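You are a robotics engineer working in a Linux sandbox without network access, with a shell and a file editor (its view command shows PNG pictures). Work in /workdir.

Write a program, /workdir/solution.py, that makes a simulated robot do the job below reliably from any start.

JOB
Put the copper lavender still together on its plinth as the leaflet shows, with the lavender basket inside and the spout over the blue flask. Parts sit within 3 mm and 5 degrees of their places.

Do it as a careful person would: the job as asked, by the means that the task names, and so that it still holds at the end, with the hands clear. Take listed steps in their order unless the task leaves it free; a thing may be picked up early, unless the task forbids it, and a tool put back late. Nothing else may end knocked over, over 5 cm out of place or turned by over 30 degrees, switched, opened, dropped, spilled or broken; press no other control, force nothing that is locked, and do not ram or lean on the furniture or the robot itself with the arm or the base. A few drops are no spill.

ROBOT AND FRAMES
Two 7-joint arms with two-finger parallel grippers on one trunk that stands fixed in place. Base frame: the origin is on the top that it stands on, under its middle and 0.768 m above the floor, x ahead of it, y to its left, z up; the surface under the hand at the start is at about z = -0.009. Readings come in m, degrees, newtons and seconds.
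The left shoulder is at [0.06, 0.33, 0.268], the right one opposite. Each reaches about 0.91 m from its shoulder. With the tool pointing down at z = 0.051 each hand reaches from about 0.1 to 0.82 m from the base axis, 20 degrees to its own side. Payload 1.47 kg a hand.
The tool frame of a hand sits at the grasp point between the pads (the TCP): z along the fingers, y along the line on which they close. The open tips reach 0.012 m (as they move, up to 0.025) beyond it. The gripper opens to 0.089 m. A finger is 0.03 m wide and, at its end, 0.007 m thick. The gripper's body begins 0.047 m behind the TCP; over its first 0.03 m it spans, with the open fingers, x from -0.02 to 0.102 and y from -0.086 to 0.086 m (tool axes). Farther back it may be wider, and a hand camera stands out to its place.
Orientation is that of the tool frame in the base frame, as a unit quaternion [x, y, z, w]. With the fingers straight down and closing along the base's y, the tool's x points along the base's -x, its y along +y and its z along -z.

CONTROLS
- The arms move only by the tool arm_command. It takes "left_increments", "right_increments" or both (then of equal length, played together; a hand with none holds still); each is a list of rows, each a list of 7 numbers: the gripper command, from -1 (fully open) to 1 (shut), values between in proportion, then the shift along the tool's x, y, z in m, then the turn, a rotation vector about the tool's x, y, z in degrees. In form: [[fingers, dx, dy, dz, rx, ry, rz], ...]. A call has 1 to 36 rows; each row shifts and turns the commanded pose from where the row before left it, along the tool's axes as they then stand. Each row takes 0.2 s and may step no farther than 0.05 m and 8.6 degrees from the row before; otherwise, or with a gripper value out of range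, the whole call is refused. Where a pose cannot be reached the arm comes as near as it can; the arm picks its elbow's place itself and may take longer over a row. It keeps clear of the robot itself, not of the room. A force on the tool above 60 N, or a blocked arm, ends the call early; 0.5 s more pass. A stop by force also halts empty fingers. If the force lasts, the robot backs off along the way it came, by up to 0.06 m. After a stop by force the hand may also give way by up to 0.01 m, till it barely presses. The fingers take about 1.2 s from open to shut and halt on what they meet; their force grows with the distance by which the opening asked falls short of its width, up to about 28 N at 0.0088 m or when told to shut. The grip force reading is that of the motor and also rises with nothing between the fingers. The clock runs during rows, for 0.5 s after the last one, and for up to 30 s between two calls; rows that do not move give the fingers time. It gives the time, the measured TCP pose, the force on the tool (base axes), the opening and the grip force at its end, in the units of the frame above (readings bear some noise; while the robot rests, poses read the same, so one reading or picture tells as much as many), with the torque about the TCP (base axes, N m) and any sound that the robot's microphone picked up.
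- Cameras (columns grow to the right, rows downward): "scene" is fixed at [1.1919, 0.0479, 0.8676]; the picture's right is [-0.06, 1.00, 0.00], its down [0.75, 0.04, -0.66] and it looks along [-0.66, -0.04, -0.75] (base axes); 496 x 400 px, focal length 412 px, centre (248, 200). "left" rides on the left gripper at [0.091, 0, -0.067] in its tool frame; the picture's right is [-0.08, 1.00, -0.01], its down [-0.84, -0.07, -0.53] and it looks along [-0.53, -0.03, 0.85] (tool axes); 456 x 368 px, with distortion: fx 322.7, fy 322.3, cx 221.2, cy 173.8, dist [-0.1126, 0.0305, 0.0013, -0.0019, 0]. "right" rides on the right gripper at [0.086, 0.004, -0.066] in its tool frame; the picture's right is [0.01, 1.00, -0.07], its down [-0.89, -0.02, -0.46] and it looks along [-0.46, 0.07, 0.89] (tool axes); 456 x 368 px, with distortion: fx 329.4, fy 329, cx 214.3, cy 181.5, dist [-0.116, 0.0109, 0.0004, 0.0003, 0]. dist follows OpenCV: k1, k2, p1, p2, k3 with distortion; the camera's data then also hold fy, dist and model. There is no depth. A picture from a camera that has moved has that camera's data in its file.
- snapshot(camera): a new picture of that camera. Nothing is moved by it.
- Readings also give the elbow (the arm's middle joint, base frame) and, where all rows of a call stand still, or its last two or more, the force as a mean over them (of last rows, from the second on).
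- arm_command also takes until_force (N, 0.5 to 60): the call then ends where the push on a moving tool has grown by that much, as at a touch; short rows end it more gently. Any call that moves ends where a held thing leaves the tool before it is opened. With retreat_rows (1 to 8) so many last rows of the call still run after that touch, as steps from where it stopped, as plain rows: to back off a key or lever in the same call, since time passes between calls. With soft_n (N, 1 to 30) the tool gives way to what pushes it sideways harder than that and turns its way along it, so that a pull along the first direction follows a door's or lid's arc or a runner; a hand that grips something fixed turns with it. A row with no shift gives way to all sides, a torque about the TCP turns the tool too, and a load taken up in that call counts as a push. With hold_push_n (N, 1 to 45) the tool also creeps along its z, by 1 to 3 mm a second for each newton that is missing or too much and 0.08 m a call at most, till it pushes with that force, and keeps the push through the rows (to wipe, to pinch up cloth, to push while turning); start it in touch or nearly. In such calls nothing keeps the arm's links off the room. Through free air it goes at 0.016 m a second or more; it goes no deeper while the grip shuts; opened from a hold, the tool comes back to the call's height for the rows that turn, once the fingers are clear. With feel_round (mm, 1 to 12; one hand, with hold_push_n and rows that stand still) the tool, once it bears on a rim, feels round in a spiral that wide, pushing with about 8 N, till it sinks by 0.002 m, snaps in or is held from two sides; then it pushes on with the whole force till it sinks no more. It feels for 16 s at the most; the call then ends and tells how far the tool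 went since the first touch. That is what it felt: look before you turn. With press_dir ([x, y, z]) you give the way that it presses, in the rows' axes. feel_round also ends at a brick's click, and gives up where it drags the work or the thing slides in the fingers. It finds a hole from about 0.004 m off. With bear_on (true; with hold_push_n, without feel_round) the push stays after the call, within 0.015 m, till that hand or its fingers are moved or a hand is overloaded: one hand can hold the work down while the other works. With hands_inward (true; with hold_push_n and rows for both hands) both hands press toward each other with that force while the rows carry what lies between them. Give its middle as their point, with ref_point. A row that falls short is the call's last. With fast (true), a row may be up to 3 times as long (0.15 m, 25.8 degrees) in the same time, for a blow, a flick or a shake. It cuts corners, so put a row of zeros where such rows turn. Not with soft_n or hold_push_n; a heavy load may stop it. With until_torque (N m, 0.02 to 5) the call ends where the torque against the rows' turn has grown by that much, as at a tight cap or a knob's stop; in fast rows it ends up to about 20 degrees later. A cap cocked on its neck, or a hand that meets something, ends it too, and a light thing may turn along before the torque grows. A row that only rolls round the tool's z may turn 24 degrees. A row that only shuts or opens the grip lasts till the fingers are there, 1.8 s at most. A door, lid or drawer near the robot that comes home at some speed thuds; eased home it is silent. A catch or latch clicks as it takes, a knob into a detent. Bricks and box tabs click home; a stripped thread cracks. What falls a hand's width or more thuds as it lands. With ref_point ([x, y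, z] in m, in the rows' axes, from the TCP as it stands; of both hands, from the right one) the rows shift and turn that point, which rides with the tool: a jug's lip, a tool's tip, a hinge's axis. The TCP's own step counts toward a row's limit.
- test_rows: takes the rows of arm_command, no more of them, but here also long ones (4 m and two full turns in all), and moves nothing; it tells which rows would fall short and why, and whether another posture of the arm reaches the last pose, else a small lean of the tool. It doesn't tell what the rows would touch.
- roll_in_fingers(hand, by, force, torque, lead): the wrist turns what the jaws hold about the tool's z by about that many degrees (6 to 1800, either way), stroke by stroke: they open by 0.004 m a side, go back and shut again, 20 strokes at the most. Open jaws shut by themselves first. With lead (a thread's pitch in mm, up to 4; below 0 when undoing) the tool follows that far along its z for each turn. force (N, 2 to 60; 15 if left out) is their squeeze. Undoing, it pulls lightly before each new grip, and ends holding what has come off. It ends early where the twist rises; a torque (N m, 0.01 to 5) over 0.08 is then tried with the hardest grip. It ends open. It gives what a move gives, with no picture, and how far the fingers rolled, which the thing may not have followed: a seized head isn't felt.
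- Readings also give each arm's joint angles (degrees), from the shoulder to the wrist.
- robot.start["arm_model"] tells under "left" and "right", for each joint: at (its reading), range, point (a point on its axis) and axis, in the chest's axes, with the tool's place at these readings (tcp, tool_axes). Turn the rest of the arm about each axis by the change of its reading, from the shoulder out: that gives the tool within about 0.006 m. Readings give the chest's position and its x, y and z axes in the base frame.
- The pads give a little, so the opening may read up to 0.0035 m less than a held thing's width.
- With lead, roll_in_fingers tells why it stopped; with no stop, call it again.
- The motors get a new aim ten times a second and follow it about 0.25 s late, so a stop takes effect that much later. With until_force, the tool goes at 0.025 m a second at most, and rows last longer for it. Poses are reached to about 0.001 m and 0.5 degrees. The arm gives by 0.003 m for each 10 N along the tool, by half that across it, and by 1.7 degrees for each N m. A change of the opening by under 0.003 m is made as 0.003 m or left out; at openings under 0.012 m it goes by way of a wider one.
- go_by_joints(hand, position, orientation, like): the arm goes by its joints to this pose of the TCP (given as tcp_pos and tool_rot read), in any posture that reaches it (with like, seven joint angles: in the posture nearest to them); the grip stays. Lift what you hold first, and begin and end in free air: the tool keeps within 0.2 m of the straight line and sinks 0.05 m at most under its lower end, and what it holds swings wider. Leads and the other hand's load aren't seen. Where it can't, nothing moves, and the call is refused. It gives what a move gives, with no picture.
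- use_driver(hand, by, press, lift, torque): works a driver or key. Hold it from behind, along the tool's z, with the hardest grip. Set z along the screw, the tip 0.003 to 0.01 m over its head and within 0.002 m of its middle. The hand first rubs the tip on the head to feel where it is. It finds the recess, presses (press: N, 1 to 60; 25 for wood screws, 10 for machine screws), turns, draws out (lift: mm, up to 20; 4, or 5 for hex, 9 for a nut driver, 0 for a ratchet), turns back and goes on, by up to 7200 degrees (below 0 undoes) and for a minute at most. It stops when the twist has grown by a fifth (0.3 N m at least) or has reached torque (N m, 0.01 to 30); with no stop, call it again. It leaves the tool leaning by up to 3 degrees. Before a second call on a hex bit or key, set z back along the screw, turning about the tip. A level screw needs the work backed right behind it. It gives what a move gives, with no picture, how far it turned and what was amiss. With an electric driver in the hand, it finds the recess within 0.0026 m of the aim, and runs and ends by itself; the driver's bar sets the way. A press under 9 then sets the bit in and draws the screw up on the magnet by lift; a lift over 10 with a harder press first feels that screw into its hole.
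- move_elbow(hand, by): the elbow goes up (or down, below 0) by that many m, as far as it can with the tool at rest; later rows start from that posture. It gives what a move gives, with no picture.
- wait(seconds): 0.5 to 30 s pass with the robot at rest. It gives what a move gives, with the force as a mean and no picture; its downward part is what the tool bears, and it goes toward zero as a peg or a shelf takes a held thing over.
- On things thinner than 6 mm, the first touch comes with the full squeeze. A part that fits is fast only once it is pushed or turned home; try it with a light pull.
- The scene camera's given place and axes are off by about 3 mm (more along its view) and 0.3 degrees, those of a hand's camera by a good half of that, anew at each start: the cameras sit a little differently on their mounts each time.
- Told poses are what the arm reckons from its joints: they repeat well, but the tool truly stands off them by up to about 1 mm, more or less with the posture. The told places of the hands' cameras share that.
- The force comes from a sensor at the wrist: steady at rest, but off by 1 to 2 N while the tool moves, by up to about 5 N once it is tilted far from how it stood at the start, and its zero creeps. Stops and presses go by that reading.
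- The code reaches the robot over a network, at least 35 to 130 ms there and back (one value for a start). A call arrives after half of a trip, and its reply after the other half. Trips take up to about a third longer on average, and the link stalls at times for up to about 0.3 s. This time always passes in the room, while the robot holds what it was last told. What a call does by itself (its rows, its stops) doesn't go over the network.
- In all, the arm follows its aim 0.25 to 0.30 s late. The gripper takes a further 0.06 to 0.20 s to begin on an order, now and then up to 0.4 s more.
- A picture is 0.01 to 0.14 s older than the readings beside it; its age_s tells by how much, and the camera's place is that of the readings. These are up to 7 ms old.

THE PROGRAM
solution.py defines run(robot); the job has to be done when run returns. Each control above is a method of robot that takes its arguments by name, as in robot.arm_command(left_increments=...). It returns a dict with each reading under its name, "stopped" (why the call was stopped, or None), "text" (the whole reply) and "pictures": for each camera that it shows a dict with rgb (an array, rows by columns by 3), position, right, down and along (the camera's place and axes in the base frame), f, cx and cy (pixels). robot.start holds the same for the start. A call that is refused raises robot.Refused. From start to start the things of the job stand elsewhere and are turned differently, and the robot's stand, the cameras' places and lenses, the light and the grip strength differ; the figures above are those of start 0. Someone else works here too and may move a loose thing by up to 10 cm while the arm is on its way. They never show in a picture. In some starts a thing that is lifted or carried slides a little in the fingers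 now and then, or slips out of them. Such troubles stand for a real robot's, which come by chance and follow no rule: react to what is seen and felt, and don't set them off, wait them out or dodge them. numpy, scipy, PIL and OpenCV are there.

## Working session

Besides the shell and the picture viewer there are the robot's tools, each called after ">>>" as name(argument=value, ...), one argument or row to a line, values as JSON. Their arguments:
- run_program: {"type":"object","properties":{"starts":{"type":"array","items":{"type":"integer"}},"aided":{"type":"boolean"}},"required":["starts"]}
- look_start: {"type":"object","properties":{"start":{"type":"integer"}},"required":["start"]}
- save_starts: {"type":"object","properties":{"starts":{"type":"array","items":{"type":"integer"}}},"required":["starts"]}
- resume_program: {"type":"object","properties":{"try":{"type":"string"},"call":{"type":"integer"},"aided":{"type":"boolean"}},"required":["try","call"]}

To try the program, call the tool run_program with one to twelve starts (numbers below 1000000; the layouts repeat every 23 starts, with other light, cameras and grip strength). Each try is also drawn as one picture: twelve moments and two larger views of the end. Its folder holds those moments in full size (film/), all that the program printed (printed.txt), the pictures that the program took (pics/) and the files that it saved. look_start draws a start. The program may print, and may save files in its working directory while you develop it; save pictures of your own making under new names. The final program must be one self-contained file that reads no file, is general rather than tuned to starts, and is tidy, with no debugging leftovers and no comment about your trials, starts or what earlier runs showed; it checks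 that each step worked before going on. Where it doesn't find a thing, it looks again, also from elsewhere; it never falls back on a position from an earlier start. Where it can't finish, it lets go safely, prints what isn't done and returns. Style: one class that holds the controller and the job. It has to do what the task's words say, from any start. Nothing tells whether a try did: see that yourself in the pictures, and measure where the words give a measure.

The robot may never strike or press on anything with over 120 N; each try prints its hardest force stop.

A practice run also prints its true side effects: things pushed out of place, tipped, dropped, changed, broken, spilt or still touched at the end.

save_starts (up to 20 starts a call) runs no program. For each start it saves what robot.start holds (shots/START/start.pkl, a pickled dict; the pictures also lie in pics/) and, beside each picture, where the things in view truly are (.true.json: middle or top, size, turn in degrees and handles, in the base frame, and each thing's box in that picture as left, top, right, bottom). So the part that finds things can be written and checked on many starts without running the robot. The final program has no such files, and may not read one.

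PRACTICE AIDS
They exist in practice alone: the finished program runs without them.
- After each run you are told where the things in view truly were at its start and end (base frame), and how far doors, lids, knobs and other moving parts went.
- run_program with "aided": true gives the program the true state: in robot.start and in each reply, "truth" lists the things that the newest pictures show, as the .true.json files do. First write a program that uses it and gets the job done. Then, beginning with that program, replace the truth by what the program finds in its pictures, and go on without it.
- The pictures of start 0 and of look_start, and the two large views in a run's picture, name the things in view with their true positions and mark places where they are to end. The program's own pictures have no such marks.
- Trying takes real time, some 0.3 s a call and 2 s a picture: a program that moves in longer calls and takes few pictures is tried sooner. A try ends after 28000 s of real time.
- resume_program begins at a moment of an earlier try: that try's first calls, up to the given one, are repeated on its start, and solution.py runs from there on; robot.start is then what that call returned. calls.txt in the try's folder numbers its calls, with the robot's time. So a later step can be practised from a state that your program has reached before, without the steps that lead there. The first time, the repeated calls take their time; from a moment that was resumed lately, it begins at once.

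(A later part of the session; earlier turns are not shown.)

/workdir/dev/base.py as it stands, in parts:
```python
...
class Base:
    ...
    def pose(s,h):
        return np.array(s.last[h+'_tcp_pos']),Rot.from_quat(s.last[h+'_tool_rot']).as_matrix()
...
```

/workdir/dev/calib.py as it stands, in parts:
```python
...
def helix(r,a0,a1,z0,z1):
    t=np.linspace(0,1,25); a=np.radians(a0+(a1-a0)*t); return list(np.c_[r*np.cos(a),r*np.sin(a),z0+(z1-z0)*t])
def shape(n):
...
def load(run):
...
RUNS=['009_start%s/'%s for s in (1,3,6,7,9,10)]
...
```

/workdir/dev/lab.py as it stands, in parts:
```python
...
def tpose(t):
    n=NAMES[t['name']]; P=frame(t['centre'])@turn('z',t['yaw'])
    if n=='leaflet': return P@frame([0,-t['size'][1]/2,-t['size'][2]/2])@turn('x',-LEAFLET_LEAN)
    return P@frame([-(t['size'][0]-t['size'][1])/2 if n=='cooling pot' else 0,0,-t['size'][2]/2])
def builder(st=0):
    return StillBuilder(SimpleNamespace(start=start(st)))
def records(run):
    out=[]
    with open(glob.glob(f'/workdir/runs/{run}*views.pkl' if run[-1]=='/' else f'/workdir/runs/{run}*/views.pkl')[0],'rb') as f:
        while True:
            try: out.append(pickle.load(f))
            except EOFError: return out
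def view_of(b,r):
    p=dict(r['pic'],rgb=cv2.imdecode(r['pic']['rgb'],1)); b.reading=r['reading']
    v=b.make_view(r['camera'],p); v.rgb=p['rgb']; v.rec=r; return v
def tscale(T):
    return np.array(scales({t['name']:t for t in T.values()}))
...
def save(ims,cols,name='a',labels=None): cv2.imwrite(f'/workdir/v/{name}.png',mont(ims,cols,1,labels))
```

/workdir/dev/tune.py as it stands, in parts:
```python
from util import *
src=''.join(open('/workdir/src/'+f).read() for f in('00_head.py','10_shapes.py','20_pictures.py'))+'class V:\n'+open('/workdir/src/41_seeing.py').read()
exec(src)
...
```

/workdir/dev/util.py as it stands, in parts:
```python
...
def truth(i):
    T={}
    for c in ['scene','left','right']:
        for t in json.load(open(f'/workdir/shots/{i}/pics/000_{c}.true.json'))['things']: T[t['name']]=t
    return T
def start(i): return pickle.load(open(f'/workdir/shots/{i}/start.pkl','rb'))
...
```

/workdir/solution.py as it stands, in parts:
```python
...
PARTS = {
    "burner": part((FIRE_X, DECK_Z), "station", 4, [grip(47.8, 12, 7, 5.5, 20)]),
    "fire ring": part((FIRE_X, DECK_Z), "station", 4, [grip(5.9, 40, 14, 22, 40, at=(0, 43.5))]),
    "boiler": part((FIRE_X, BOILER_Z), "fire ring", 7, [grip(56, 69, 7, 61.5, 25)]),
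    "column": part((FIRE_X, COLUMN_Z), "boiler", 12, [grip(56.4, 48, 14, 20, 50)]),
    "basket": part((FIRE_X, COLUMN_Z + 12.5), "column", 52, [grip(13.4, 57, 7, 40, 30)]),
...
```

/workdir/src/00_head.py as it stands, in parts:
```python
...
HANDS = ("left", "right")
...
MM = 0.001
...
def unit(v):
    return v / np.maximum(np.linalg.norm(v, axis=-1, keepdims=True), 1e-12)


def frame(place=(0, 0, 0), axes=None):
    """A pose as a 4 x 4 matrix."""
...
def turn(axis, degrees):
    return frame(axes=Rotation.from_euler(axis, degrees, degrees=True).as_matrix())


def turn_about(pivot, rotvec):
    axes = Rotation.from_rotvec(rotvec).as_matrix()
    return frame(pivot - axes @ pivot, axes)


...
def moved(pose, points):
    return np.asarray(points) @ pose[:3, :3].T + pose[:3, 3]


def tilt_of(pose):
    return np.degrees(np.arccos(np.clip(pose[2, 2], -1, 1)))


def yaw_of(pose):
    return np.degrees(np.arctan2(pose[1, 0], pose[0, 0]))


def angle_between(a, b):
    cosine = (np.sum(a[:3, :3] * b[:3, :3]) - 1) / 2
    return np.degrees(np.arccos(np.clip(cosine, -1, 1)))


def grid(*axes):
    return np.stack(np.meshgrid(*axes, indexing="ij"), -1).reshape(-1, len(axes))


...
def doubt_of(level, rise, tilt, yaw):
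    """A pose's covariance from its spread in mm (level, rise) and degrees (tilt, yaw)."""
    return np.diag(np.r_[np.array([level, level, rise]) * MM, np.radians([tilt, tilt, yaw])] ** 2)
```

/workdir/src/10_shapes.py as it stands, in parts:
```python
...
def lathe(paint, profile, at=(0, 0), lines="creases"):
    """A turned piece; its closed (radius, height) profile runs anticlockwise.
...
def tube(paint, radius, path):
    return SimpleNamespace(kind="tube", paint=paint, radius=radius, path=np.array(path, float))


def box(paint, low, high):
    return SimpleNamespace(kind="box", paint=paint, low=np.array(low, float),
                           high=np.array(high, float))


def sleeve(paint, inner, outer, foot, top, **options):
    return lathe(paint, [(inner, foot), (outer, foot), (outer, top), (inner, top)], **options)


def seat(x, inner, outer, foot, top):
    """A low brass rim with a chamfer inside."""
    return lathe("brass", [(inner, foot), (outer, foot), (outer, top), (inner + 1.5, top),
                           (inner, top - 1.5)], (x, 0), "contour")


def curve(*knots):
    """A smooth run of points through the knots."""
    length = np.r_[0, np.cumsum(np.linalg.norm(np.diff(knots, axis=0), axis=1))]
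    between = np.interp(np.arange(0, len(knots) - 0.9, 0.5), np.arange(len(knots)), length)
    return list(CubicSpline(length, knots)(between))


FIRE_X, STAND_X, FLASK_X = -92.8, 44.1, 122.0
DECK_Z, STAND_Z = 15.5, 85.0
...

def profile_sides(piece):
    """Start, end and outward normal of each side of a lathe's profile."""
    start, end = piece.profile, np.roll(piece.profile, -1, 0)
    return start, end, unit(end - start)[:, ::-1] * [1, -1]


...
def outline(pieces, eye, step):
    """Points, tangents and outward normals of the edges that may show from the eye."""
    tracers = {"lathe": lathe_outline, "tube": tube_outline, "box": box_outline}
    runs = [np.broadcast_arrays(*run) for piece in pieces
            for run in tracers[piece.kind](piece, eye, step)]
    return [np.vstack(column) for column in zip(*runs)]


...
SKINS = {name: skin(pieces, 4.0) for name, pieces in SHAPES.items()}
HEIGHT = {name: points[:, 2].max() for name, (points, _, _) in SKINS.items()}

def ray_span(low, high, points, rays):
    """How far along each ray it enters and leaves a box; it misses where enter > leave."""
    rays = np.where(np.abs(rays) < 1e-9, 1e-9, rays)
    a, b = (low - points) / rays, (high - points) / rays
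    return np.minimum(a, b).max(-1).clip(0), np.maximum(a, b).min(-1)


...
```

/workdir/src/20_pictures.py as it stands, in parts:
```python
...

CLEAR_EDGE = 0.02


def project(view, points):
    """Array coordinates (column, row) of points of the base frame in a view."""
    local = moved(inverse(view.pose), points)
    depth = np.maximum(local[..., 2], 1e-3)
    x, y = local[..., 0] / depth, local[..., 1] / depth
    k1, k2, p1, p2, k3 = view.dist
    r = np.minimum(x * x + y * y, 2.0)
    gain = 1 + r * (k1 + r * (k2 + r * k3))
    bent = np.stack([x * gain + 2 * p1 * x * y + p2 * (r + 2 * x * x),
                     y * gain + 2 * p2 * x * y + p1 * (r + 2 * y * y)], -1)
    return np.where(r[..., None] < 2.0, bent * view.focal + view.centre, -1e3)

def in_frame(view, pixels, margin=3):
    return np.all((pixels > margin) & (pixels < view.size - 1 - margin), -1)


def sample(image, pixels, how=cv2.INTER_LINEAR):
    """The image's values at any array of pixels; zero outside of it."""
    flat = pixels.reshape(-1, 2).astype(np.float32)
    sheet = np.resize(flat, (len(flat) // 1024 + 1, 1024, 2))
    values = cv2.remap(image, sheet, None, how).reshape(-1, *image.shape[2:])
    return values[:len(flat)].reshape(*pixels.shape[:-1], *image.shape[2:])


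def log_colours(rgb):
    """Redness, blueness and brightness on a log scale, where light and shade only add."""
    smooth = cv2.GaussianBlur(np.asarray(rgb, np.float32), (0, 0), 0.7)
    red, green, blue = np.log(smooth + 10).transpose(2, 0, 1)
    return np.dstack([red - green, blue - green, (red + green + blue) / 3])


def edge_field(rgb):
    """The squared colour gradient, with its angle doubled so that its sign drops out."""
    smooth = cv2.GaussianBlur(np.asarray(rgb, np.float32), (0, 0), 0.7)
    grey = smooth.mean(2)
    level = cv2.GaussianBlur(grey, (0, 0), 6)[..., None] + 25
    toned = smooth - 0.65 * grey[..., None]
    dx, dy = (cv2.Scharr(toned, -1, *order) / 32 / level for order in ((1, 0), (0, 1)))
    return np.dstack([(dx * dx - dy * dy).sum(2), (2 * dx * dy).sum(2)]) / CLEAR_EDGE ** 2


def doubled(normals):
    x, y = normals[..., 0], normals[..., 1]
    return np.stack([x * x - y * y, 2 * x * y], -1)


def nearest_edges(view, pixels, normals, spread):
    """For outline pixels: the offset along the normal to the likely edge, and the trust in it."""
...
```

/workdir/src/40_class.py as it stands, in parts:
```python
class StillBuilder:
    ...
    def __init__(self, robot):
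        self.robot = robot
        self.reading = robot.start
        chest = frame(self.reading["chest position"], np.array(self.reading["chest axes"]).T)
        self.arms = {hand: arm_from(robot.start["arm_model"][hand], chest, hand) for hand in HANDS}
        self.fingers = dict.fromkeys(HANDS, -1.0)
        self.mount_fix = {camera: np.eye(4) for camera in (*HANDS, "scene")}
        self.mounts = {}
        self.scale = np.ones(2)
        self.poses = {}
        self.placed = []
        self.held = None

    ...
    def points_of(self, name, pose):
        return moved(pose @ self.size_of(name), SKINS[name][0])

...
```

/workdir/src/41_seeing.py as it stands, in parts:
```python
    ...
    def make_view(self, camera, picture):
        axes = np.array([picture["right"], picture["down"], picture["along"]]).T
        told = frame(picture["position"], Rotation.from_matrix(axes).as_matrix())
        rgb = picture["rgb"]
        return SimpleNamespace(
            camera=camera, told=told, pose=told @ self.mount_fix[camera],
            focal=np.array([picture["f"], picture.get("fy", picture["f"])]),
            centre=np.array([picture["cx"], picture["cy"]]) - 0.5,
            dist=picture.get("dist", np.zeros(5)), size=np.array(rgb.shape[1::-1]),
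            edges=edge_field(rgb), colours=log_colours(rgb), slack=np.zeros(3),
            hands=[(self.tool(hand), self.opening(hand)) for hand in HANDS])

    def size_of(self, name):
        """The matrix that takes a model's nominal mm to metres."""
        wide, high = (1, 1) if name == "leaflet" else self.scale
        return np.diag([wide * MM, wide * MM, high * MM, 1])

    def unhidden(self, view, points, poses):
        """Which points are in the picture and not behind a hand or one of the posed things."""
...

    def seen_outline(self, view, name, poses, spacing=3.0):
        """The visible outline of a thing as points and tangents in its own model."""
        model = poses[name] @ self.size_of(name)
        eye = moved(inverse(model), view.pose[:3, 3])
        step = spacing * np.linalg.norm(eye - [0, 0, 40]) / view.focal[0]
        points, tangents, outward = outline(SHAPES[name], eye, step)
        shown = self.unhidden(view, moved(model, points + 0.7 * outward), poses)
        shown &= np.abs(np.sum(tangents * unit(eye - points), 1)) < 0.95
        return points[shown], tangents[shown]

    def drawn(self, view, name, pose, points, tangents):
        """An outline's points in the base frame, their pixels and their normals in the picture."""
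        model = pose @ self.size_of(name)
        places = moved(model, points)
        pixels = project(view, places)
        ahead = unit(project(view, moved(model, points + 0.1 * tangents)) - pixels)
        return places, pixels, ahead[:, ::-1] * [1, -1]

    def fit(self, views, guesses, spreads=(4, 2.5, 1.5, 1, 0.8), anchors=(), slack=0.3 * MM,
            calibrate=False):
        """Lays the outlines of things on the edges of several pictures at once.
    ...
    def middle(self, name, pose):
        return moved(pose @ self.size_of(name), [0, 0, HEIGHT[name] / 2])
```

```bash
cd /workdir && python3 - <<'EOF'
s=open('src/10_shapes.py').read()
a=s.index("FIRE_X, STAND_X"); b=s.index("def profile_sides")
s=s[:a]+'''def helix(radius, degrees, foot, top):
    """A run of points that rises anticlockwise through that angle and ends on the x axis."""
    angles = np.radians(np.linspace(-degrees, 0, 25))
    return list(np.c_[radius * np.cos(angles), radius * np.sin(angles), np.linspace(foot, top, 25)])


FIRE_X, STAND_X, FLASK_X = -91.2, 43.2, 120.0
DECK_Z, STAND_Z = 16.3, 84.1
PIPE_HALF = 67.2
BOARD = box("slate", (-430.6, -210.3, -11.7), (430.6, 114.0, 0))
PLINTH = box("wood", (-157.1, -66.15, 0), (157.1, 66.15, DECK_Z))
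PIPE_REST = (28.7, -153.5, 3.7)
PEGS = [(PIPE_REST[0] + side * PIPE_HALF, PIPE_REST[1]) for side in (-1, 1)]
LEAFLET_LEAN = 28.0

SHAPES = {
    "station": [
        BOARD, PLINTH,
        seat(FIRE_X, 25.1, 27.4, DECK_Z, 22.6),
        seat(FIRE_X, 48.0, 50.8, DECK_Z, 23.4),
        seat(FLASK_X, 20.5, 22.7, DECK_Z, 22.6),
        seat(STAND_X, 37.8, 40.9, STAND_Z, 89.5),
        lathe("wood", [(0, DECK_Z), (26.6, DECK_Z), (14.3, 25), (14.3, 72), (40.9, 78.3),
                       (40.9, STAND_Z), (0, STAND_Z)], (STAND_X, 0), "contour"),
        sleeve("wood", 7.3, 12.1, 0, 66.9, at=PEGS[0]),
        sleeve("wood", 7.3, 12.1, 0, 14.6, at=PEGS[1])],
    "leaflet": [box("paper", (-210, 0, 0), (210, 2, 299))],
    "burner": [
        lathe("brass", [(0, 0), (23.9, 0), (23.9, 18.1), (6.8, 21.1), (6.8, 29.1), (0, 29.1)]),
        sleeve("paper", 0, 3.1, 29.1, 34.2, lines="contour")],
    "fire ring": [sleeve("iron", 43.1, 46.1, 0, 51.8, lines="contour")],
    "boiler": [
        lathe("copper", [(0, 0), (41, 0), (41, 7),
                         *curve((46.8, 7), (51.8, 17), (53.3, 29), (49.2, 42), (39.8, 53), (28.2, 60.5)),
                         (28.2, 77.1), (25.5, 77.1), (25.5, 57.8), (49, 30), (36, 3), (0, 3)])],
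    "column": [
        lathe("copper", [(0, 0), (22.8, 0), (22.8, 10.3), (27.4, 10.3), (27.4, 55), (28.3, 60),
                         (28.3, 64), (25.6, 64), (23.6, 59), (23.6, 12.5), (0, 12.5)])],
    "basket": [
        sleeve("lavender", 0, 22.55, 0, 31.5, lines="contour"),
        lathe("brass", [(0, 31.5), (2.5, 31.5), (2.5, 46.5), (6.3, 49.5), (6.3, 62.9), (5, 65.4),
                        (0, 65.4)], lines="contour")],
    "dome": [
        lathe("copper", [(0, 0), (22.7, 0), (22.7, 11.5),
                         *curve((29, 11.5), (34.2, 20), (36, 29), (31.2, 40), (19.1, 51), (10.9, 60)),
                         (11, 76.7), (8.5, 76.7), (5.8, 73.4), (5.8, 64), (0, 64)])],
    "flask": [
        lathe("blue", [(0, 0), (18.9, 0), (18.9, 27.5), (11.2, 37.4), (12, 47.4), (8.2, 47.4),
                       (8.2, 20), (0, 20)])],
    "cooling pot": [
        lathe("copper", [(0, 0), (36.2, 0), (36.2, 62), (37.4, 68), (37.4, 71.6), (34.5, 71.6),
                         (34.1, 2.3), (0, 2.3)]),
        tube("brass", 3, [(37, 0, 18), (70, 0, 14.2), (75, 0, 13.4), (76.9, 0, 10), (76.9, 0, 4)])],
    "coil": [
        sleeve("copper", 26.9, 31.5, 0, 46, lines="flanks"),
        tube("copper", 2.7, [*helix(28.9, 320, 47, 55.4), (25.1, 11.6, 55.1), (11.1, 9.8, 62),
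                             (0, 0, 67.9), (0, 0, 98)]),
        lathe("brass", [(0, 95.8), (10.9, 100.8), (10.9, 115.5), (8.4, 115.5), (5.8, 112),
                        (5.8, 100.2), (0, 100.2)])],
    "pipe": [
        tube("copper", 5.3, [(-PIPE_HALF, 0, 52),
                             *curve((-PIPE_HALF, 0, 70), (-66.4, 0, 82), (-61.2, 0, 90.4), (-49, 0, 96)),
                             *curve((55, 0, 75.1), (63.9, 0, 68), (67.7, 0, 55), (PIPE_HALF, 0, 30)),
                             (PIPE_HALF, 0, 0)])],
}


'''+s[b:]
open('src/10_shapes.py','w').write(s)
EOF
cd dev; cat > t.py <<'EOF'
from calib import *
B=[]; S={}
for run,st in zip(RUNS,pickle.load(open('calib.pkl','rb'))):
    R=records(run); b=builder(12); b.scale=st[1]
    for h in HANDS: b.mount_fix[h]=frame(st[2][h][:3])@turn_about(np.zeros(3),st[2][h][3:])
    W={}
    for r in R:
        if r['tag'] not in('scene','over','mid','close') and r['tag'][:4]!='part': continue
        v=view_of(b,r); poses={n:tpose(t) for n,t in {**R[-1]['truth'],**r['truth']}.items()}; out={}
        for n in poses:
            pts,nr,pa=SKINS[n]; k=np.random.permutation(len(pts))[:1500 if n=='station' else 300]; X=moved(poses[n]@b.size_of(n),pts[k]+.7*nr[k]); N=nr[k]@poses[n][:3,:3].T
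            ok=np.sum(N*unit(v.pose[:3,3]-X),1)>.5; ok[ok]=b.unhidden(v,X[ok],poses)
            if ok.sum()<5: continue
            c=sample(v.colours,project(v,X[ok]))
            for p in set(pa[k][ok]): out.setdefault(p,[]).append(c[pa[k][ok]==p])
        X=moved(poses['station']@b.size_of('station'),grid(np.arange(-400,400,10),(-235,140),(-11,))); ok=b.unhidden(v,X,poses)
        if ok.sum(): out['table']=[sample(v.colours,project(v,X[ok]))]
        if 'slate' not in out: continue
        w=np.median(np.vstack(out['slate']),0); W.setdefault(r['camera'],[]).append(w)
        for p in out: S.setdefault(p,[]).append(np.vstack(out[p])-w)
    print(run,*[f'{c} {np.mean(w,0)} {np.std(w,0)}' for c,w in W.items()])
S={p:np.vstack(c) for p,c in S.items()}; pickle.dump(S,open('paints.pkl','wb'))
col=dict(slate=(160,160,160),wood=(30,60,100),table=(0,160,0),copper=(0,90,255),brass=(0,220,220),iron=(0,0,0),blue=(255,80,0),lavender=(220,60,200),paper=(255,255,0))
ims=[np.full((600,700,3),255,np.uint8) for _ in range(2)]
for j in range(1500):
  for p,c in S.items():
    x=c[np.random.randint(len(c))]
    cv2.circle(ims[0],(int(350+(x[0]-x[1])*170),int(400-(x[0]+x[1])*300)),1,col[p],-1); cv2.circle(ims[1],(int(350+(x[0]-x[1])*170),int(200-x[2]*170)),1,col[p],-1)
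for p,c in S.items(): d=np.c_[c[:,0]-c[:,1],c[:,0]+c[:,1],c[:,2]]; print(p,np.median(d,0),(np.percentile(d,90,0)-np.percentile(d,10,0))/2.56)
save(ims,2)
EOF
python3 t.py
```

```text
009_start1/ scene [ 0.03 -0.06  5.11] [0. 0. 0.] right [-0.04 -0.16  4.84] [0.   0.   0.06] left [ 0.07 -0.04  4.88] [0.01 0.01 0.2 ]
009_start3/ scene [-0.02 -0.15  4.8 ] [0. 0. 0.] right [ 0.01 -0.01  4.71] [0.   0.01 0.11] left [-0.01 -0.04  4.84] [0.   0.   0.14]
009_start6/ scene [ 0.02 -0.03  4.85] [0. 0. 0.] right [-0.03 -0.09  4.83] [0.01 0.   0.09] left [-0.   -0.12  4.85] [0.   0.01 0.14]
009_start7/ scene [-0.05 -0.1   4.88] [0. 0. 0.] right [-0.01 -0.09  4.93] [0.   0.01 0.07] left [-0.02 -0.02  4.79] [0.   0.01 0.19]
009_start9/ scene [-0.12 -0.1   4.78] [0. 0. 0.] right [-0.05 -0.11  4.84] [0.   0.   0.08] left [-0.14 -0.13  4.72] [0.01 0.01 0.18]
009_start10/ scene [-0.11 -0.08  4.79] [0. 0. 0.] right [-0.03 -0.    4.71] [0.   0.   0.09] left [-0.14 -0.05  4.84] [0.01 0.01 0.15]
paper [0.13 0.02 0.2 ] [0.18 0.08 0.46]
brass [ 1.01 -0.43 -0.55] [0.45 0.28 0.56]
iron [ 0.09  0.02 -1.48] [0.08 0.06 0.43]
copper [ 0.98  0.08 -0.69] [0.33 0.12 0.48]
lavender [-0.19  0.48 -0.45] [0.1  0.13 0.33]
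blue [-0.64  0.28 -0.66] [0.27 0.08 0.36]
wood [ 0.52  0.06 -0.65] [0.25 0.08 0.45]
slate [-0. -0.  0.] [0.05 0.02 0.25]
table [ 0.66 -0.15 -0.39] [0.23 0.27 0.25]
```

View /workdir/v/a.png

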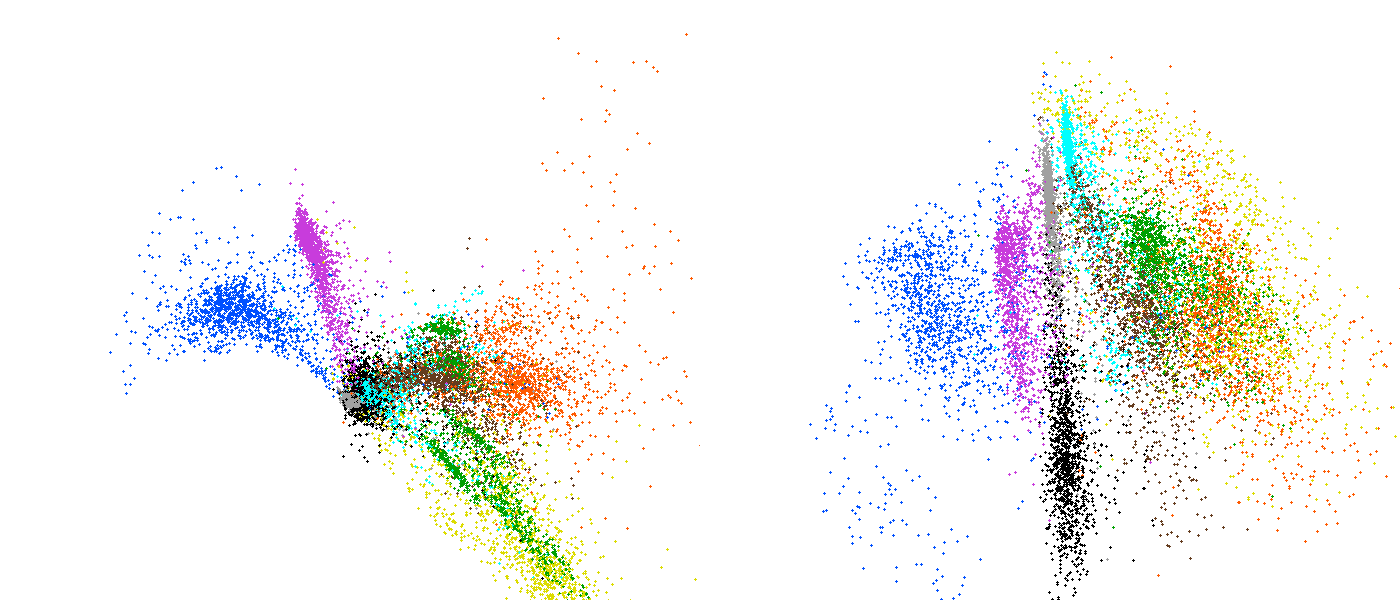

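```bash
cd /workdir && python3 - <<'EOF'
s=open('src/20_pictures.py').read()
a=s.index("def log_colours"); b=s.index("def edge_field")
s=s[:a]+'''def log_colours(rgb):
    """Warmth, purpleness and brightness on a log scale, where a colour cast only adds."""
    smooth = cv2.GaussianBlur(np.asarray(rgb, np.float32), (0, 0), 0.7)
    red, green, blue = np.log(smooth + 10).transpose(2, 0, 1)
    return np.dstack([red - blue, red + blue - 2 * green, (red + green + blue) / 3])


def paint_shares(colours, paints):
    """For each paint, a picture of how likely each pixel is to show it."""
    odds = {paint: (1 + np.sum(((colours - mean) / spread) ** 2, 2) / 12) ** -7.5 / np.prod(spread)
            for paint, (mean, spread) in paints.items()}
    total = sum(odds.values()) + 0.05
    return {paint: np.float32(odd / total) for paint, odd in odds.items()}


'''+s[b:]
s=s.replace('''CLEAR_EDGE = 0.02
''','''CLEAR_EDGE = 0.02

# Mean and spread of each paint's log colours, taken against those of the slate board.
PAINTS = {
    "slate": ((0, 0, -0.15), (0.08, 0.05, 0.35)),
    "paper": ((0.11, 0.02, 0.35), (0.08, 0.05, 0.3)),
    "iron": ((0.09, 0.02, -1.5), (0.1, 0.07, 0.4)),
    "wood": ((0.5, 0.06, -0.7), (0.2, 0.12, 0.5)),
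    "copper": ((0.98, 0.08, -0.55), (0.33, 0.15, 0.6)),
    "brass": ((1.0, -0.45, -0.4), (0.42, 0.2, 0.65)),
    "blue": ((-0.64, 0.28, -0.66), (0.25, 0.1, 0.45)),
    "lavender": ((-0.19, 0.46, -0.45), (0.11, 0.14, 0.4)),
}
''')
open('src/20_pictures.py','w').write(s)
s=open('src/41_seeing.py').read()
s=s.replace("slack=np.zeros(3),\n","paints=None, slack=np.zeros(3),\n")
open('src/41_seeing.py','w').write(s)
s=open('src/10_shapes.py').read()
s=s.replace('''def ray_span(''','''@cache
def probes(name):
    """Points just within a thing, their paints, and points just off it, in a shuffled order."""
    points, normals, paints = SKINS[name]
    if name == "leaflet":
        on_rim = normals[:, 1] == 0
        points, normals, paints = points[on_rim], 3 * normals[on_rim], paints[on_rim]
    outward = np.sum(normals * unit(points - [0, 0, HEIGHT[name] / 2]), 1) > -0.2
    chosen = np.random.default_rng(0).permutation(np.flatnonzero(outward | (name == "pipe")))[:90]
    return (points - 1.5 * normals)[chosen], paints[chosen], (points + 7 * normals)[chosen]


@cache
def attitudes(name, upset):
    """The ways a thing may be turned on a top: standing, or else leaning, lying or upended."""
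    yaws = [turn("z", yaw) for yaw in range(0, 360, 10 if name in ("pipe", "leaflet") else 20)]
    if not upset:
        return yaws if name == "pipe" else [np.eye(4)]
    if name == "leaflet":
        return [yaw @ turn("x", -LEAFLET_LEAN) for yaw in yaws]
    if name == "pipe":
        return [yaw @ turn("x", tip) for yaw in yaws for tip in (-90, -55, 55, 90)]
    return ([yaw @ turn("y", 20) for yaw in yaws[::3]] + [yaw @ turn("y", 50) for yaw in yaws[::2]]
            + [yaw @ turn("y", tip) for yaw in yaws for tip in (85, 115)] + [turn("y", 180)])


def ray_span(''')
open('src/10_shapes.py','w').write(s)
EOF
cat > src/42_finding.py <<'EOF'
    # ------------------------------------------------------------ finding

    def spot_station(self, views):
        """A first pose for the station, from the cool board lying on the warm table."""
        cell, ticks = 0.005, np.arange(-1.0, 1.3, 0.005)
        plan = grid(ticks, ticks, [0.005]).reshape(len(ticks), len(ticks), 3)
        warming = np.zeros((*plan.shape[:2], 2), np.float32)
        for view in views:
            warmth = cv2.GaussianBlur(sample(view.colours[..., 0], project(view, plan)), (0, 0), 1.5)
            slope = np.dstack(np.gradient(warmth))
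            seen = self.unhidden(view, plan.reshape(-1, 3), {}).reshape(plan.shape[:2])
            seen = cv2.erode(np.uint8(seen), np.ones((9, 9), np.uint8))[..., None]
            warming += seen * slope / (np.linalg.norm(slope, axis=2, keepdims=True) + 0.04)
        warming = cv2.GaussianBlur(warming, (0, 0), 1.5)
        local = grid(*[np.arange(-105, 106) * cell / MM] * 2, [0])
        best = (-np.inf, None)
        for yaw in range(0, 360, 3):
            places = moved(turn("z", -yaw), local)
            warm = np.float32((beyond(BOARD, places) > 0) | (beyond(PLINTH, places) < 0))
            match = sum(cv2.filter2D(warming[..., axis], -1, kernel)
                        for axis, kernel in enumerate(np.gradient(warm.reshape(211, 211))))
            if match.max() > best[0]:
                best = (match.max(), frame(plan.reshape(-1, 3)[match.argmax()]) @ turn("z", yaw))
        return best[1]

    def learn_colours(self, views):
        """Takes each camera's colour cast from the board, and the colour of the table."""
        places = grid(np.arange(-480, 481, 10), np.arange(-260, 165, 10), [0])
        off = beyond(BOARD, places)
        points = moved(self.poses["station"] @ self.size_of("station"), places)

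        def colours(view, chosen):
            shown = self.unhidden(view, points[chosen], self.poses)
            return sample(view.colours, project(view, points[chosen]))[shown]

        for camera in {view.camera for view in views}:
            board = [colours(view, off < -15) for view in views if view.camera == camera]
            self.casts[camera] = np.median(np.vstack([*board, self.casts[camera]]), 0)
        table = np.vstack([colours(view, off > 20) - self.casts[view.camera] for view in views])
        mean = np.median(table, 0)
        self.paints["table"] = (mean, 1.5 * np.median(np.abs(table - mean), 0) + 0.03)

    def paint_at(self, view, points, paints):
        """How well the picture shows the expected paints at rows of points."""
        if view.paints is None:
            view.paints = paint_shares(view.colours - self.casts[view.camera], self.paints)
        pixels, shares = project(view, points), np.zeros(points.shape[:-1])
        for paint in set(paints):
            shares[:, paints == paint] = sample(view.paints[paint], pixels[:, paints == paint])
        return shares.mean(1)

    def likeness(self, name, views, poses, count=90):
        """For each pose, the share of the thing's paints seen within its outline and around it."""
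        inner, paints, outer = (column[:count] for column in probes(name))
        models = np.asarray(poses) @ self.size_of(name)
        middles = models[:, :3] @ [0, 0, HEIGHT[name] / 2, 1]
        shares, counts = np.zeros((2, len(models))), np.zeros(len(models))
        for view in views:
            shown = self.unhidden(view, middles, {})
            counts += shown
            for share, points in zip(shares, (inner, outer)) if shown.any() else ():
                places = points @ models[shown, :3, :3].transpose(0, 2, 1) + models[shown, None, :3, 3]
                share[shown] += self.paint_at(view, places, paints)
        return shares / (counts + 0.3)

    def ground(self, places):
        """The points of table, board or plinth at places given in the station's nominal mm."""
        places = np.array(places, float)
        places[:, 2] = np.select([beyond(PLINTH, places) < 0, beyond(BOARD, places) < 0],
                                 [DECK_Z, 0], BOARD.low[2])
        return moved(self.poses["station"] @ self.size_of("station"), places)

    def candidates(self, name, views, spots, upset):
        """The few poses over the spots at which the pictures' colours best fit a thing."""
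        found = []
        for attitude in attitudes(name, upset):
            attitude = frame(axes=self.poses["station"][:3, :3]) @ attitude
            foot = [*self.middle(name, attitude)[:2], self.points_of(name, attitude)[:, 2].min()]
            poses = np.tile(attitude, (len(spots), 1, 1))
            poses[:, :3, 3] = spots - foot
            for count, kept in ((6, 600), (24, 120), (90, 40)):
                within, around = self.likeness(name, views, poses, count)
                merit = within - around * (0.8 if count > 6 else 0.3)
                order = np.argsort(-merit)[:kept]
                poses, merit = poses[order], merit[order]
            found += zip(merit, poses)
        chosen = []
        for _, pose in sorted(found, key=lambda option: -option[0]):
            close = [other for other in chosen
                     if np.linalg.norm(self.middle(name, pose) - self.middle(name, other)) < 0.03]
            if len(close) < 5 and all(angle_between(pose, other) > 25 for other in close):
                chosen.append(pose)
            if len(chosen) == (12 if upset else 4):
                break
        return chosen

    def spun(self, name, views, pose):
        """A round part's pose, turned about its axis until its tubes lie on edges."""
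        tubes = [piece for piece in SHAPES[name] if piece.kind == "tube"]

        def merit(turned):
            total = 0
            for view in views:
                lines = self.seen_outline(view, name, {**self.poses, name: turned}, tubes)
                if len(lines[0]):
                    _, pixels, normals = self.drawn(view, name, turned, *lines)
                    total += np.sum(nearest_edges(view, pixels, normals, 1.2)[1] ** 2 - 0.3)
            return total

        return max((pose @ turn("z", yaw) for yaw in range(0, 360, 5)), key=merit)

    def matched(self, name, views, pose, doubt, spreads=(6, 4, 2.5, 1.5, 1, 0.7), spin=False):
        """A thing's fitted pose and how well its edges and colours then match, from 0 to 1."""
        views = [view for view in views if in_frame(view, project(view, self.middle(name, pose)))]
        poses, support = self.fit(views, {name: (pose, doubt)}, spreads)
        if spin and name in ("cooling pot", "coil"):
            pose = self.spun(name, views, poses[name])
            poses, support = self.fit(views, {name: (pose, doubt)}, spreads[2:])
        within = self.likeness(name, views, [poses[name]])[0, 0]
        return poses[name], support[name] * min(1, within / 0.35)

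    def search(self, name, views, near=None):
        """The best match for a part anywhere on or about the board, or else near a point."""
        spots = self.ground(grid(np.arange(-600, 601, 7), np.arange(-330, 301, 7), [0]))
        if near is not None:
            spots = spots[np.linalg.norm((spots - near)[:, :2], axis=1) < 0.2]
        best = (None, 0)
        for upset in (False, True):
            for pose in self.candidates(name, views, spots, upset):
                match = self.matched(name, views, pose, doubt_of(6, 4, 12, 12), spin=True)
                best = max(best, match, key=lambda option: option[1])
                if best[1] > SURE_MATCH:
                    return best
        return best

EOF
python3 - <<'EOF'
s=open('/workdir/src/10_shapes.py').read()
s=s.replace('''def ray_span(''','''def beyond(piece, places):
    """How far places lie outside of a box's footprint; below zero within it."""
    return np.maximum(piece.low - places, places - piece.high)[..., :2].max(-1)


def ray_span(''')
open('/workdir/src/10_shapes.py','w').write(s)
s=open('/workdir/src/41_seeing.py').read()
s=s.replace("def seen_outline(self, view, name, poses, spacing=3.0):","def seen_outline(self, view, name, poses, pieces=None):").replace("step = spacing *","step = 3 *").replace("outline(SHAPES[name], eye, step)","outline(pieces or SHAPES[name], eye, step)")
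open('/workdir/src/41_seeing.py','w').write(s)
s=open('/workdir/src/40_class.py').read()
s=s.replace("        self.mounts = {}\n","        self.mounts = {}\n        self.casts = dict.fromkeys(self.mount_fix, np.array([0, -0.1, 4.8]))\n        self.paints = dict(PAINTS)\n")
open('/workdir/src/40_class.py','w').write(s)
s=open('/workdir/src/20_pictures.py').read()
s=s.replace("CLEAR_EDGE = 0.02\n","CLEAR_EDGE = 0.02\nSURE_MATCH = 0.66\n")
open('/workdir/src/20_pictures.py','w').write(s)
EOF
cd dev; cat > t.py <<'EOF'
from lab import *
for i in range(40):
    b=builder(i); S=start(i); T=truth(i); V=[b.make_view(c,S['pictures'][c]) for c in('scene','left','right')]
    t0=time.time(); P=b.spot_station(V)
    if 'still plinth' not in T: print(i,'no truth',P[:3,3],yaw_of(P)); continue
    Q=tpose(T['still plinth']); b.poses['station']=P; t1=time.time()
    ps,sup=b.fit(V,{'station':(P,doubt_of(15,6,.01,3))},(8,5,3,2,1.5,1),calibrate=True); P2=ps['station']
    print(i,np.int32((P-Q)[:2,3]*1e3),round(yaw_of(P)-yaw_of(Q)),'|',np.round((P2-Q)[:3,3]*1e3),'%.1f sup %.2f ds %.1f'%(yaw_of(P2)-yaw_of(Q),sup['station'],100*(b.scale[0]-T['still plinth']['size'][0]/.316)),end=' ;; ' if i%2==0 else '\n')
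print(t1-t0)
EOF
python3 t.py
```

```text
0 [8 4] 1 | [ 0. -1.  6.] -0.1 sup 0.83 ds -0.5 ;; 1 [10  5] 1 | [ 1. -1.  0.] 0.2 sup 0.84 ds 0.1
2 [2 4] -1 | [ 3.  1. -0.] 0.3 sup 0.81 ds -0.0 ;; 3 [-1  0] 0 | [ 2. -1.  2.] 0.3 sup 0.82 ds -0.6
4 [-4  4] 0 | [ 1. -1.  2.] 0.3 sup 0.81 ds -0.5 ;; 5 [0 7] -1 | [ 1.  1. -1.] 0.2 sup 0.83 ds -0.1
6 [8 3] 0 | [ 1. -2.  4.] 0.1 sup 0.79 ds -0.8 ;; 7 [2 2] 1 | [ 2. -1.  5.] -0.1 sup 0.80 ds -0.4
8 [-10  -1] -1 | [-2.  1.  2.] -0.4 sup 0.81 ds -0.0 ;; 9 [ 3 13] 1 | [ 1. -2. -0.] 0.5 sup 0.83 ds -0.1
10 [4 6] 1 | [ 1. -1.  2.] 0.5 sup 0.84 ds -0.3 ;; 11 [2 1] 1 | [ 1.  0. -0.] 0.4 sup 0.86 ds -0.1
12 [ 3 -3] 1 | [2. 2. 2.] 0.3 sup 0.83 ds -0.0 ;; 13 [0 0] 1 | [-0. -0.  5.] -0.3 sup 0.81 ds -0.1
14 [-2 -5] 0 | [ 1. -1.  2.] -0.3 sup 0.80 ds 0.0 ;; 15 [ 5 14] -2 | [ 2. -1. -0.] -0.2 sup 0.83 ds -0.2
16 [11  4] 0 | [ 0. -1.  7.] 0.1 sup 0.78 ds -0.6 ;; 17 [ 2 -5] 1 | [ 2. -0.  1.] 0.4 sup 0.83 ds -0.1
18 [3 2] 1 | [ 3. -0.  2.] 0.3 sup 0.84 ds -0.2 ;; 19 [-1  0] 0 | [2. 0. 4.] -0.2 sup 0.77 ds -0.1
20 [5 5] 1 | [ 0. -1.  4.] -0.4 sup 0.81 ds -0.3 ;; 21 [1 0] 0 | [2. 0. 2.] 0.4 sup 0.81 ds -0.0
22 [ 3 -8] 0 | [2. 1. 1.] -0.3 sup 0.81 ds -0.2 ;; 23 [3 0] 1 | [ 1. -1.  2.] -0.2 sup 0.83 ds -0.2
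24 [5 5] 1 | [0. 1. 3.] 0.0 sup 0.81 ds -0.5 ;; 25 [2 4] -1 | [ 2. -2.  3.] 0.4 sup 0.82 ds -0.0
26 [-6  0] 0 | [ 1. -0. -0.] 0.0 sup 0.82 ds -0.2 ;; 27 [-9  0] 0 | [-0.  1.  1.] -0.0 sup 0.75 ds -0.5
28 [10  7] -1 | [-0.  1.  4.] 0.1 sup 0.80 ds -0.5 ;; 29 [13  3] 0 | [ 0. -0.  6.] 0.3 sup 0.82 ds -0.7
30 [-2  2] 1 | [ 2. -2. -0.] -0.1 sup 0.81 ds -0.3 ;; 31 no truth [0.43 0.08 0.01] 48.00000000000001
32 [3 8] 1 | [2. 0. 2.] 0.6 sup 0.83 ds -0.6 ;; 33 [ 4 11] 1 | [0. 1. 6.] 0.5 sup 0.83 ds -0.3
34 [-2  1] -2 | [ 1. -2.  2.] 0.4 sup 0.84 ds -0.0 ;; 35 [ 8 -3] 1 | [ 3. -1.  3.] 0.4 sup 0.84 ds -0.5
36 [0 4] 1 | [-2. -1.  3.] -0.0 sup 0.80 ds -0.1 ;; 37 [ -2 -10] 0 | [ 0. -1.  1.] -0.5 sup 0.83 ds -0.1
38 [10 14] -2 | [ 3. -0. -2.] -0.4 sup 0.81 ds 0.1 ;; 39 [11  4] 0 | [ 2. -1.  3.] -0.1 sup 0.81 ds -0.2
3.3871073722839355
```

```bash
cd /workdir/dev; cat >> lab.py <<'EOF'
def err(b,n,P,T):
    if n not in T: return np.zeros(5)
    t=T[n]
    if n=='leaflet': c=b.middle(n,P)
    else: c=moved(P@b.size_of(n),[22.27 if n=='cooling pot' else 0,0,t['size'][2]/2/MM/b.scale[1]])
    return np.r_[(c-t['centre'])*1000,tilt_of(P)-t['tilt'],(yaw_of(P)-t['yaw']+180)%360-180 if n not in PARTS or PARTS[n].keyed else 0]
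EOF
cat > t.py <<'EOF'
from lab import *
np.set_printoptions(precision=1)
for s,st in zip((1,3,6,7,9,10),pickle.load(open('calib.pkl','rb'))):
    R=records('009_start%d/'%s); b=builder(s); V=[view_of(b,r) for r in R if r['tag'] in('scene','mid','close')]; T={**R[-1]['truth'],**R[2]['truth']}
    b.poses['station']=P=b.spot_station(V[:1])
    ps,sup=b.fit(V,{'station':(P,doubt_of(15,6,.01,3))},(8,5,3,2,1.5,1,.7,.7),calibrate=True); b.poses.update(ps)
    print(s,err(b,'station',ps['station'],T),(b.scale-tscale(T))*100,[(b.mount_fix[h][:3,3]-st[2][h][:3])*1e3 for h in HANDS])
    b.learn_colours(V); W=[v for v in V if v.rec['tag']!='close']
    for n in PARTS:
        t0=time.time(); P,q=b.search(n,W); b.poses[n]=P
        print('   ',n,err(b,n,P,T),'%.2f %.1fs'%(q,time.time()-t0),end='')
    print()
EOF
python3 t.py
```

```text
1 [-14.7 -17.9   3.4   0.    0.4] [-0.9  8.3] [array([-0.9,  1.9, -0. ]), array([0.7, 4.4, 0.1])]
    burner [-1.3  1.8  0.6  0.7  0. ] 0.72 0.6s    fire ring [-4.1 -4.8 -3.8  1.7  0. ] 0.67 0.3s    boiler [-2.1 -0.3 -1.5  1.3  0. ] 0.66 14.4s    column [-1.7 -4.6 -0.9  2.2  0. ] 0.60 14.7s    basket [-1.8  1.3 -2.6  0.7  0. ] 0.66 14.0s    dome [-1.8 -3.9 -3.   1.7  0. ] 0.63 14.3s    flask [-2.3 -2.2 -6.9  0.2  0. ] 0.72 0.3s    cooling pot [-1.6 -3.2 -1.7  0.4  0.2] 0.67 1.1s    coil [ -0.6   0.9  -4.3   1.8 -38.6] 0.64 21.4s    pipe [  -6.6   -4.4   -7.1   20.7 -179. ] 0.71 8.8s
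3 [-0.1  0.2  0.   0.   0.2] [-0.1 -0.2] [array([-0.5,  0.1,  0.2]), array([-0.1, -0.5, -0.1])]
    burner [-0.1  0.2  0.8  0.7  0. ] 0.82 0.6s    fire ring [-1.8  0.6 -0.4  0.8  0. ] 0.78 0.3s    boiler [-0.5  0.5  0.1  0.2  0. ] 0.82 0.3s    column [-0.2  0.6 -0.2  1.4  0. ] 0.72 0.3s    basket [-0.   0.6  0.4  0.3  0. ] 0.80 0.3s    dome [-0.5  0.7 -0.2  0.1  0. ] 0.73 0.3s    flask [0.5 0.7 1.  0.3 0. ] 0.82 0.3s    cooling pot [-0.2  0.8  0.2  0.4 -0.2] 0.74 0.6s    coil [ -0.3   0.4  -3.9   2.7 176.2] 0.65 20.1s    pipe [-4.3 -0.9 -1.8  3.1 -0.5] 0.68 8.8s
6 [ 0.7 -1.  -0.   0.   0.1] [-0.1 -0.5] [array([-0.2, -0.7,  0.1]), array([ 0.2, -0.5,  0.1])]
    burner [ 0.5 -1.3  0.2  0.5  0. ] 0.78 0.6s    fire ring [-0.5 -1.5 -1.9  0.5  0. ] 0.76 0.3s    boiler [ 0.6 -0.1 -0.3  0.3  0. ] 0.77 0.3s    column [-0.9 -8.8 -1.8 14.2  0. ] 0.60 13.8s    basket [-0.7 -0.7 -0.6  0.2  0. ] 0.73 0.3s    dome [-0.1 -0.8  0.7  0.5  0. ] 0.75 0.3s    flask [ 0.1 -1.2  0.5  0.3  0. ] 0.80 0.3s    cooling pot [-0.7  0.5 -0.1  0.2 -0.3] 0.76 1.4s    coil [   0.7   -1.    -0.5    0.6 -126.4] 0.67 1.2s    pipe [ 3.7 -2.4  0.5  5.5  1.3] 0.59 42.9s
7 [-0.3  0.7  0.5  0.  -0.1] [ 0.1 -0.8] [array([-0. , -0.3, -0.2]), array([-0.1, -0.1, -0.5])]
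    burner [-0.2 -0.2 -0.3  5.9  0. ] 0.75 0.6s    fire ring [-0.9 -0.5  0.9  0.2  0. ] 0.88 0.3s    boiler [-0.4  1.2 -0.1  0.3  0. ] 0.83 0.3s    column [-0.2 -0.2 -0.9  0.5  0. ] 0.71 0.4s    basket [-0.  -0.2 -0.3  0.   0. ] 0.75 0.3s    dome [-0.8  0.3  1.2  0.2  0. ] 0.79 0.3s    flask [-1.1  0.1  0.9  0.4  0. ] 0.77 0.3s    cooling pot [-1.9 -0.2  0.7  0.3  0.3] 0.78 1.5s    coil [-1.1  0.5 -1.   0.2 -0.5] 0.68 1.4s    pipe [ 6.   1.  -2.   7.1  1.2] 0.77 8.5s
9 [0.1 0.3 0.6 0.  0.5] [-0.2 -0.4] [array([ 0.1,  0.1, -0.4]), array([-0.1, -0.2, -0.4])]
    burner [-0.7  0.2  0.8  0.9  0. ] 0.79 0.6s    fire ring [-0.6 -0.5 -1.7  0.3  0. ] 0.77 0.3s    boiler [0.2 0.4 0.5 0.3 0. ] 0.84 0.4s    column [524.8 567.3  13.1   5.8   0. ] 0.74 0.5s    basket [-0.2  0.8  0.2  0.5  0. ] 0.80 0.3s    dome [ 0.6 -0.2  0.2  0.5  0. ] 0.69 0.3s    flask [-0.4  0.4  1.3  0.7  0. ] 0.76 0.3s    cooling pot [-1.   1.   0.9  0.2 -0.4] 0.71 1.9s    coil [-0.7  1.1  0.9  0.3  0.2] 0.75 0.8s    pipe [-0.2 -1.4 -5.1  3.8  1.8] 0.66 46.3s
10 [-0.5  0.5  0.5  0.   0.5] [-0.2 -0.6] [array([ 0.1, -0. , -0.8]), array([-0.2,  0.3, -0.7])]
    burner [-1.3  1.   0.8  2.7  0. ] 0.82 0.6s    fire ring [-1.2 -0.4 -0.5  0.4  0. ] 0.80 0.3s    boiler [-1.3  0.5 -0.3  0.1  0. ] 0.78 0.3s    column [0.4 0.5 1.3 0.5 0. ] 0.72 0.5s    basket [ 0.1  0.7 -0.2  0.2  0. ] 0.74 0.3s    dome [-0.3 -0.1  0.5  0.2  0. ] 0.76 0.4s    flask [-0.3  0.2  1.   0.5  0. ] 0.82 0.3s    cooling pot [-1.5 -0.2  1.2  0.3 -0.2] 0.72 0.9s    coil [-1.1  0.1  0.7  0.2 -0.1] 0.70 1.5s    pipe [  -3.7   -1.4    2.3   22.1 -179.2] 0.65 44.8s
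```

```bash
cd /workdir/dev; cat >> lab.py <<'EOF'
def calibrated():
    for s,st in zip((1,3,6,7,9,10),pickle.load(open('/workdir/dev/calib.pkl','rb'))):
        R=records('009_start%d/'%s); b=builder(s); b.scale=st[1]; b.start=s
        for h in HANDS: b.mount_fix[h]=frame(st[2][h][:3])@turn_about(np.zeros(3),st[2][h][3:])
        V=[view_of(b,r) for r in R[2:]]; T={**R[-1]['truth'],**R[2]['truth']}
        b.poses={n:tpose(t) for n,t in T.items()}; b.learn_colours([v for v in V if v.rec['tag'] in('scene','mid')])
        yield b,V,T
EOF
cat > t.py <<'EOF'
from lab import *
D=[]
def feats(b,n,views,P):
    e=[];poses={**b.poses,n:P}
    for v in views:
        L=b.seen_outline(v,n,poses)
        if len(L[0])<5: continue
        _,px,nr=b.drawn(v,n,P,*L)
        f=sample(v.edges,px); m=np.linalg.norm(f,axis=1); al=(f*doubled(nr)).sum(1)/(m+.3)
        t=nearest_edges(v,px,nr,.7)[1]
        e.append(np.c_[t,nearest_edges(v,px,nr,.35)[1],al,t*np.maximum(al,0)**4])
    return np.r_[np.vstack(e).mean(0),b.likeness(n,views,[P])[:,0]]
for b,V,T in calibrated():
    for m in PARTS:
      for kind in('mid','part:'+m):
        W=[v for v in V if v.rec['tag']==kind]; W=W if kind=='mid' else W[:2]
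        full=dict(b.poses); P0=tpose(W[-1].rec['truth'][m]); W=[v for v in W if in_frame(v,project(v,b.middle(m,P0)))]
        for n,att in [(m,0),(m,90),(m,180)]+[(n,0) for n in('boiler','column','dome','cooling pot','coil') if n!=m and m in('boiler','column','dome','cooling pot','coil')]:
            if m=='pipe' and att or m=='fire ring' and att==180: continue
            b.poses={k:p for k,p in full.items() if k not in(n,m)}
            P=turn_about(b.middle(n,P0),np.radians([att,0,0]))@P0
            P=b.fit(W,{n:(P,doubt_of(6,4,12,12))},(6,4,2.5,1.5,1,.7))[0][n]
            D.append((kind=='mid',n==m and not att,n,m,att,feats(b,n,W,P),err(b,n,P,W[-1].rec['truth'])))
        b.poses=full
pickle.dump(D,open('/tmp/D.pkl','wb'))
for mid in(1,0):
    for ok in(1,0):
        F=np.array([d[5] for d in D if d[0]==mid and d[1]==ok]); F=np.c_[F,F[:,-2]-F[:,-1]]
        print(mid,ok,*np.percentile(F,[0,5,50] if ok else [50,95,100],0))
for n in PARTS: print(n,np.mean([d[5] for d in D if not d[0] and d[1] and d[2]==n],0),np.min([d[5][3] for d in D if d[1] and d[2]==n]).round(2),max([(round(float(d[5][3]),2),d[3],d[4]) for d in D if not d[1] and d[2]==n],default=0),np.sqrt(np.mean([d[6]**2 for d in D if not d[0] and d[1] and d[2]==n],0)))
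EOF
python3 t.py
```

```text
1 1 [0.59 0.39 0.64 0.34 0.31 0.1  0.07] [0.65 0.44 0.72 0.45 0.36 0.14 0.14] [0.77 0.63 0.86 0.63 0.55 0.28 0.27]
1 0 [0.38 0.22 0.46 0.21 0.41 0.28 0.12] [0.77 0.6  0.88 0.6  0.7  0.5  0.32] [0.88 0.77 0.97 0.79 0.83 0.73 0.5 ]
0 1 [0.65 0.41 0.77 0.48 0.37 0.15 0.1 ] [0.66 0.47 0.81 0.52 0.44 0.19 0.2 ] [0.79 0.66 0.88 0.66 0.6  0.3  0.29]
0 0 [0.32 0.2  0.38 0.19 0.45 0.3  0.12] [0.59 0.4  0.76 0.46 0.67 0.56 0.32] [0.9  0.79 0.97 0.82 0.82 0.69 0.49]
burner [0.85 0.71 0.9  0.72 0.62 0.34] 0.56 (0.82, 'burner', 180) [0.73 0.91 0.77 1.18 0.  ]
fire ring [0.8  0.67 0.86 0.65 0.74 0.42] 0.56 (0.18, 'fire ring', 90) [0.42 0.47 0.58 0.27 0.  ]
boiler [0.81 0.67 0.9  0.7  0.57 0.33] 0.64 (0.41, 'boiler', 180) [0.73 0.35 0.76 0.2  0.  ]
column [0.74 0.6  0.89 0.62 0.53 0.31] 0.52 (0.68, 'boiler', 0) [0.33 0.58 0.87 1.28 0.  ]
basket [0.76 0.57 0.88 0.59 0.65 0.33] 0.34 (0.58, 'basket', 180) [0.65 0.98 0.96 1.55 0.  ]
dome [0.8  0.68 0.84 0.66 0.64 0.41] 0.53 (0.36, 'coil', 0) [0.38 0.51 0.3  0.22 0.  ]
flask [0.83 0.73 0.9  0.71 0.78 0.25] 0.61 (0.64, 'flask', 180) [0.44 0.49 1.09 0.72 0.  ]
cooling pot [0.82 0.7  0.9  0.71 0.49 0.28] 0.57 (0.54, 'cooling pot', 180) [1.31 0.71 0.48 0.25 0.96]
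coil [0.68 0.49 0.82 0.52 0.54 0.22] 0.41 (0.37, 'coil', 180) [0.75 0.49 0.88 0.17 4.2 ]
pipe [0.7  0.52 0.85 0.57 0.61 0.18] 0.45 0 [1.02 0.88 0.65 2.6  0.47]
```

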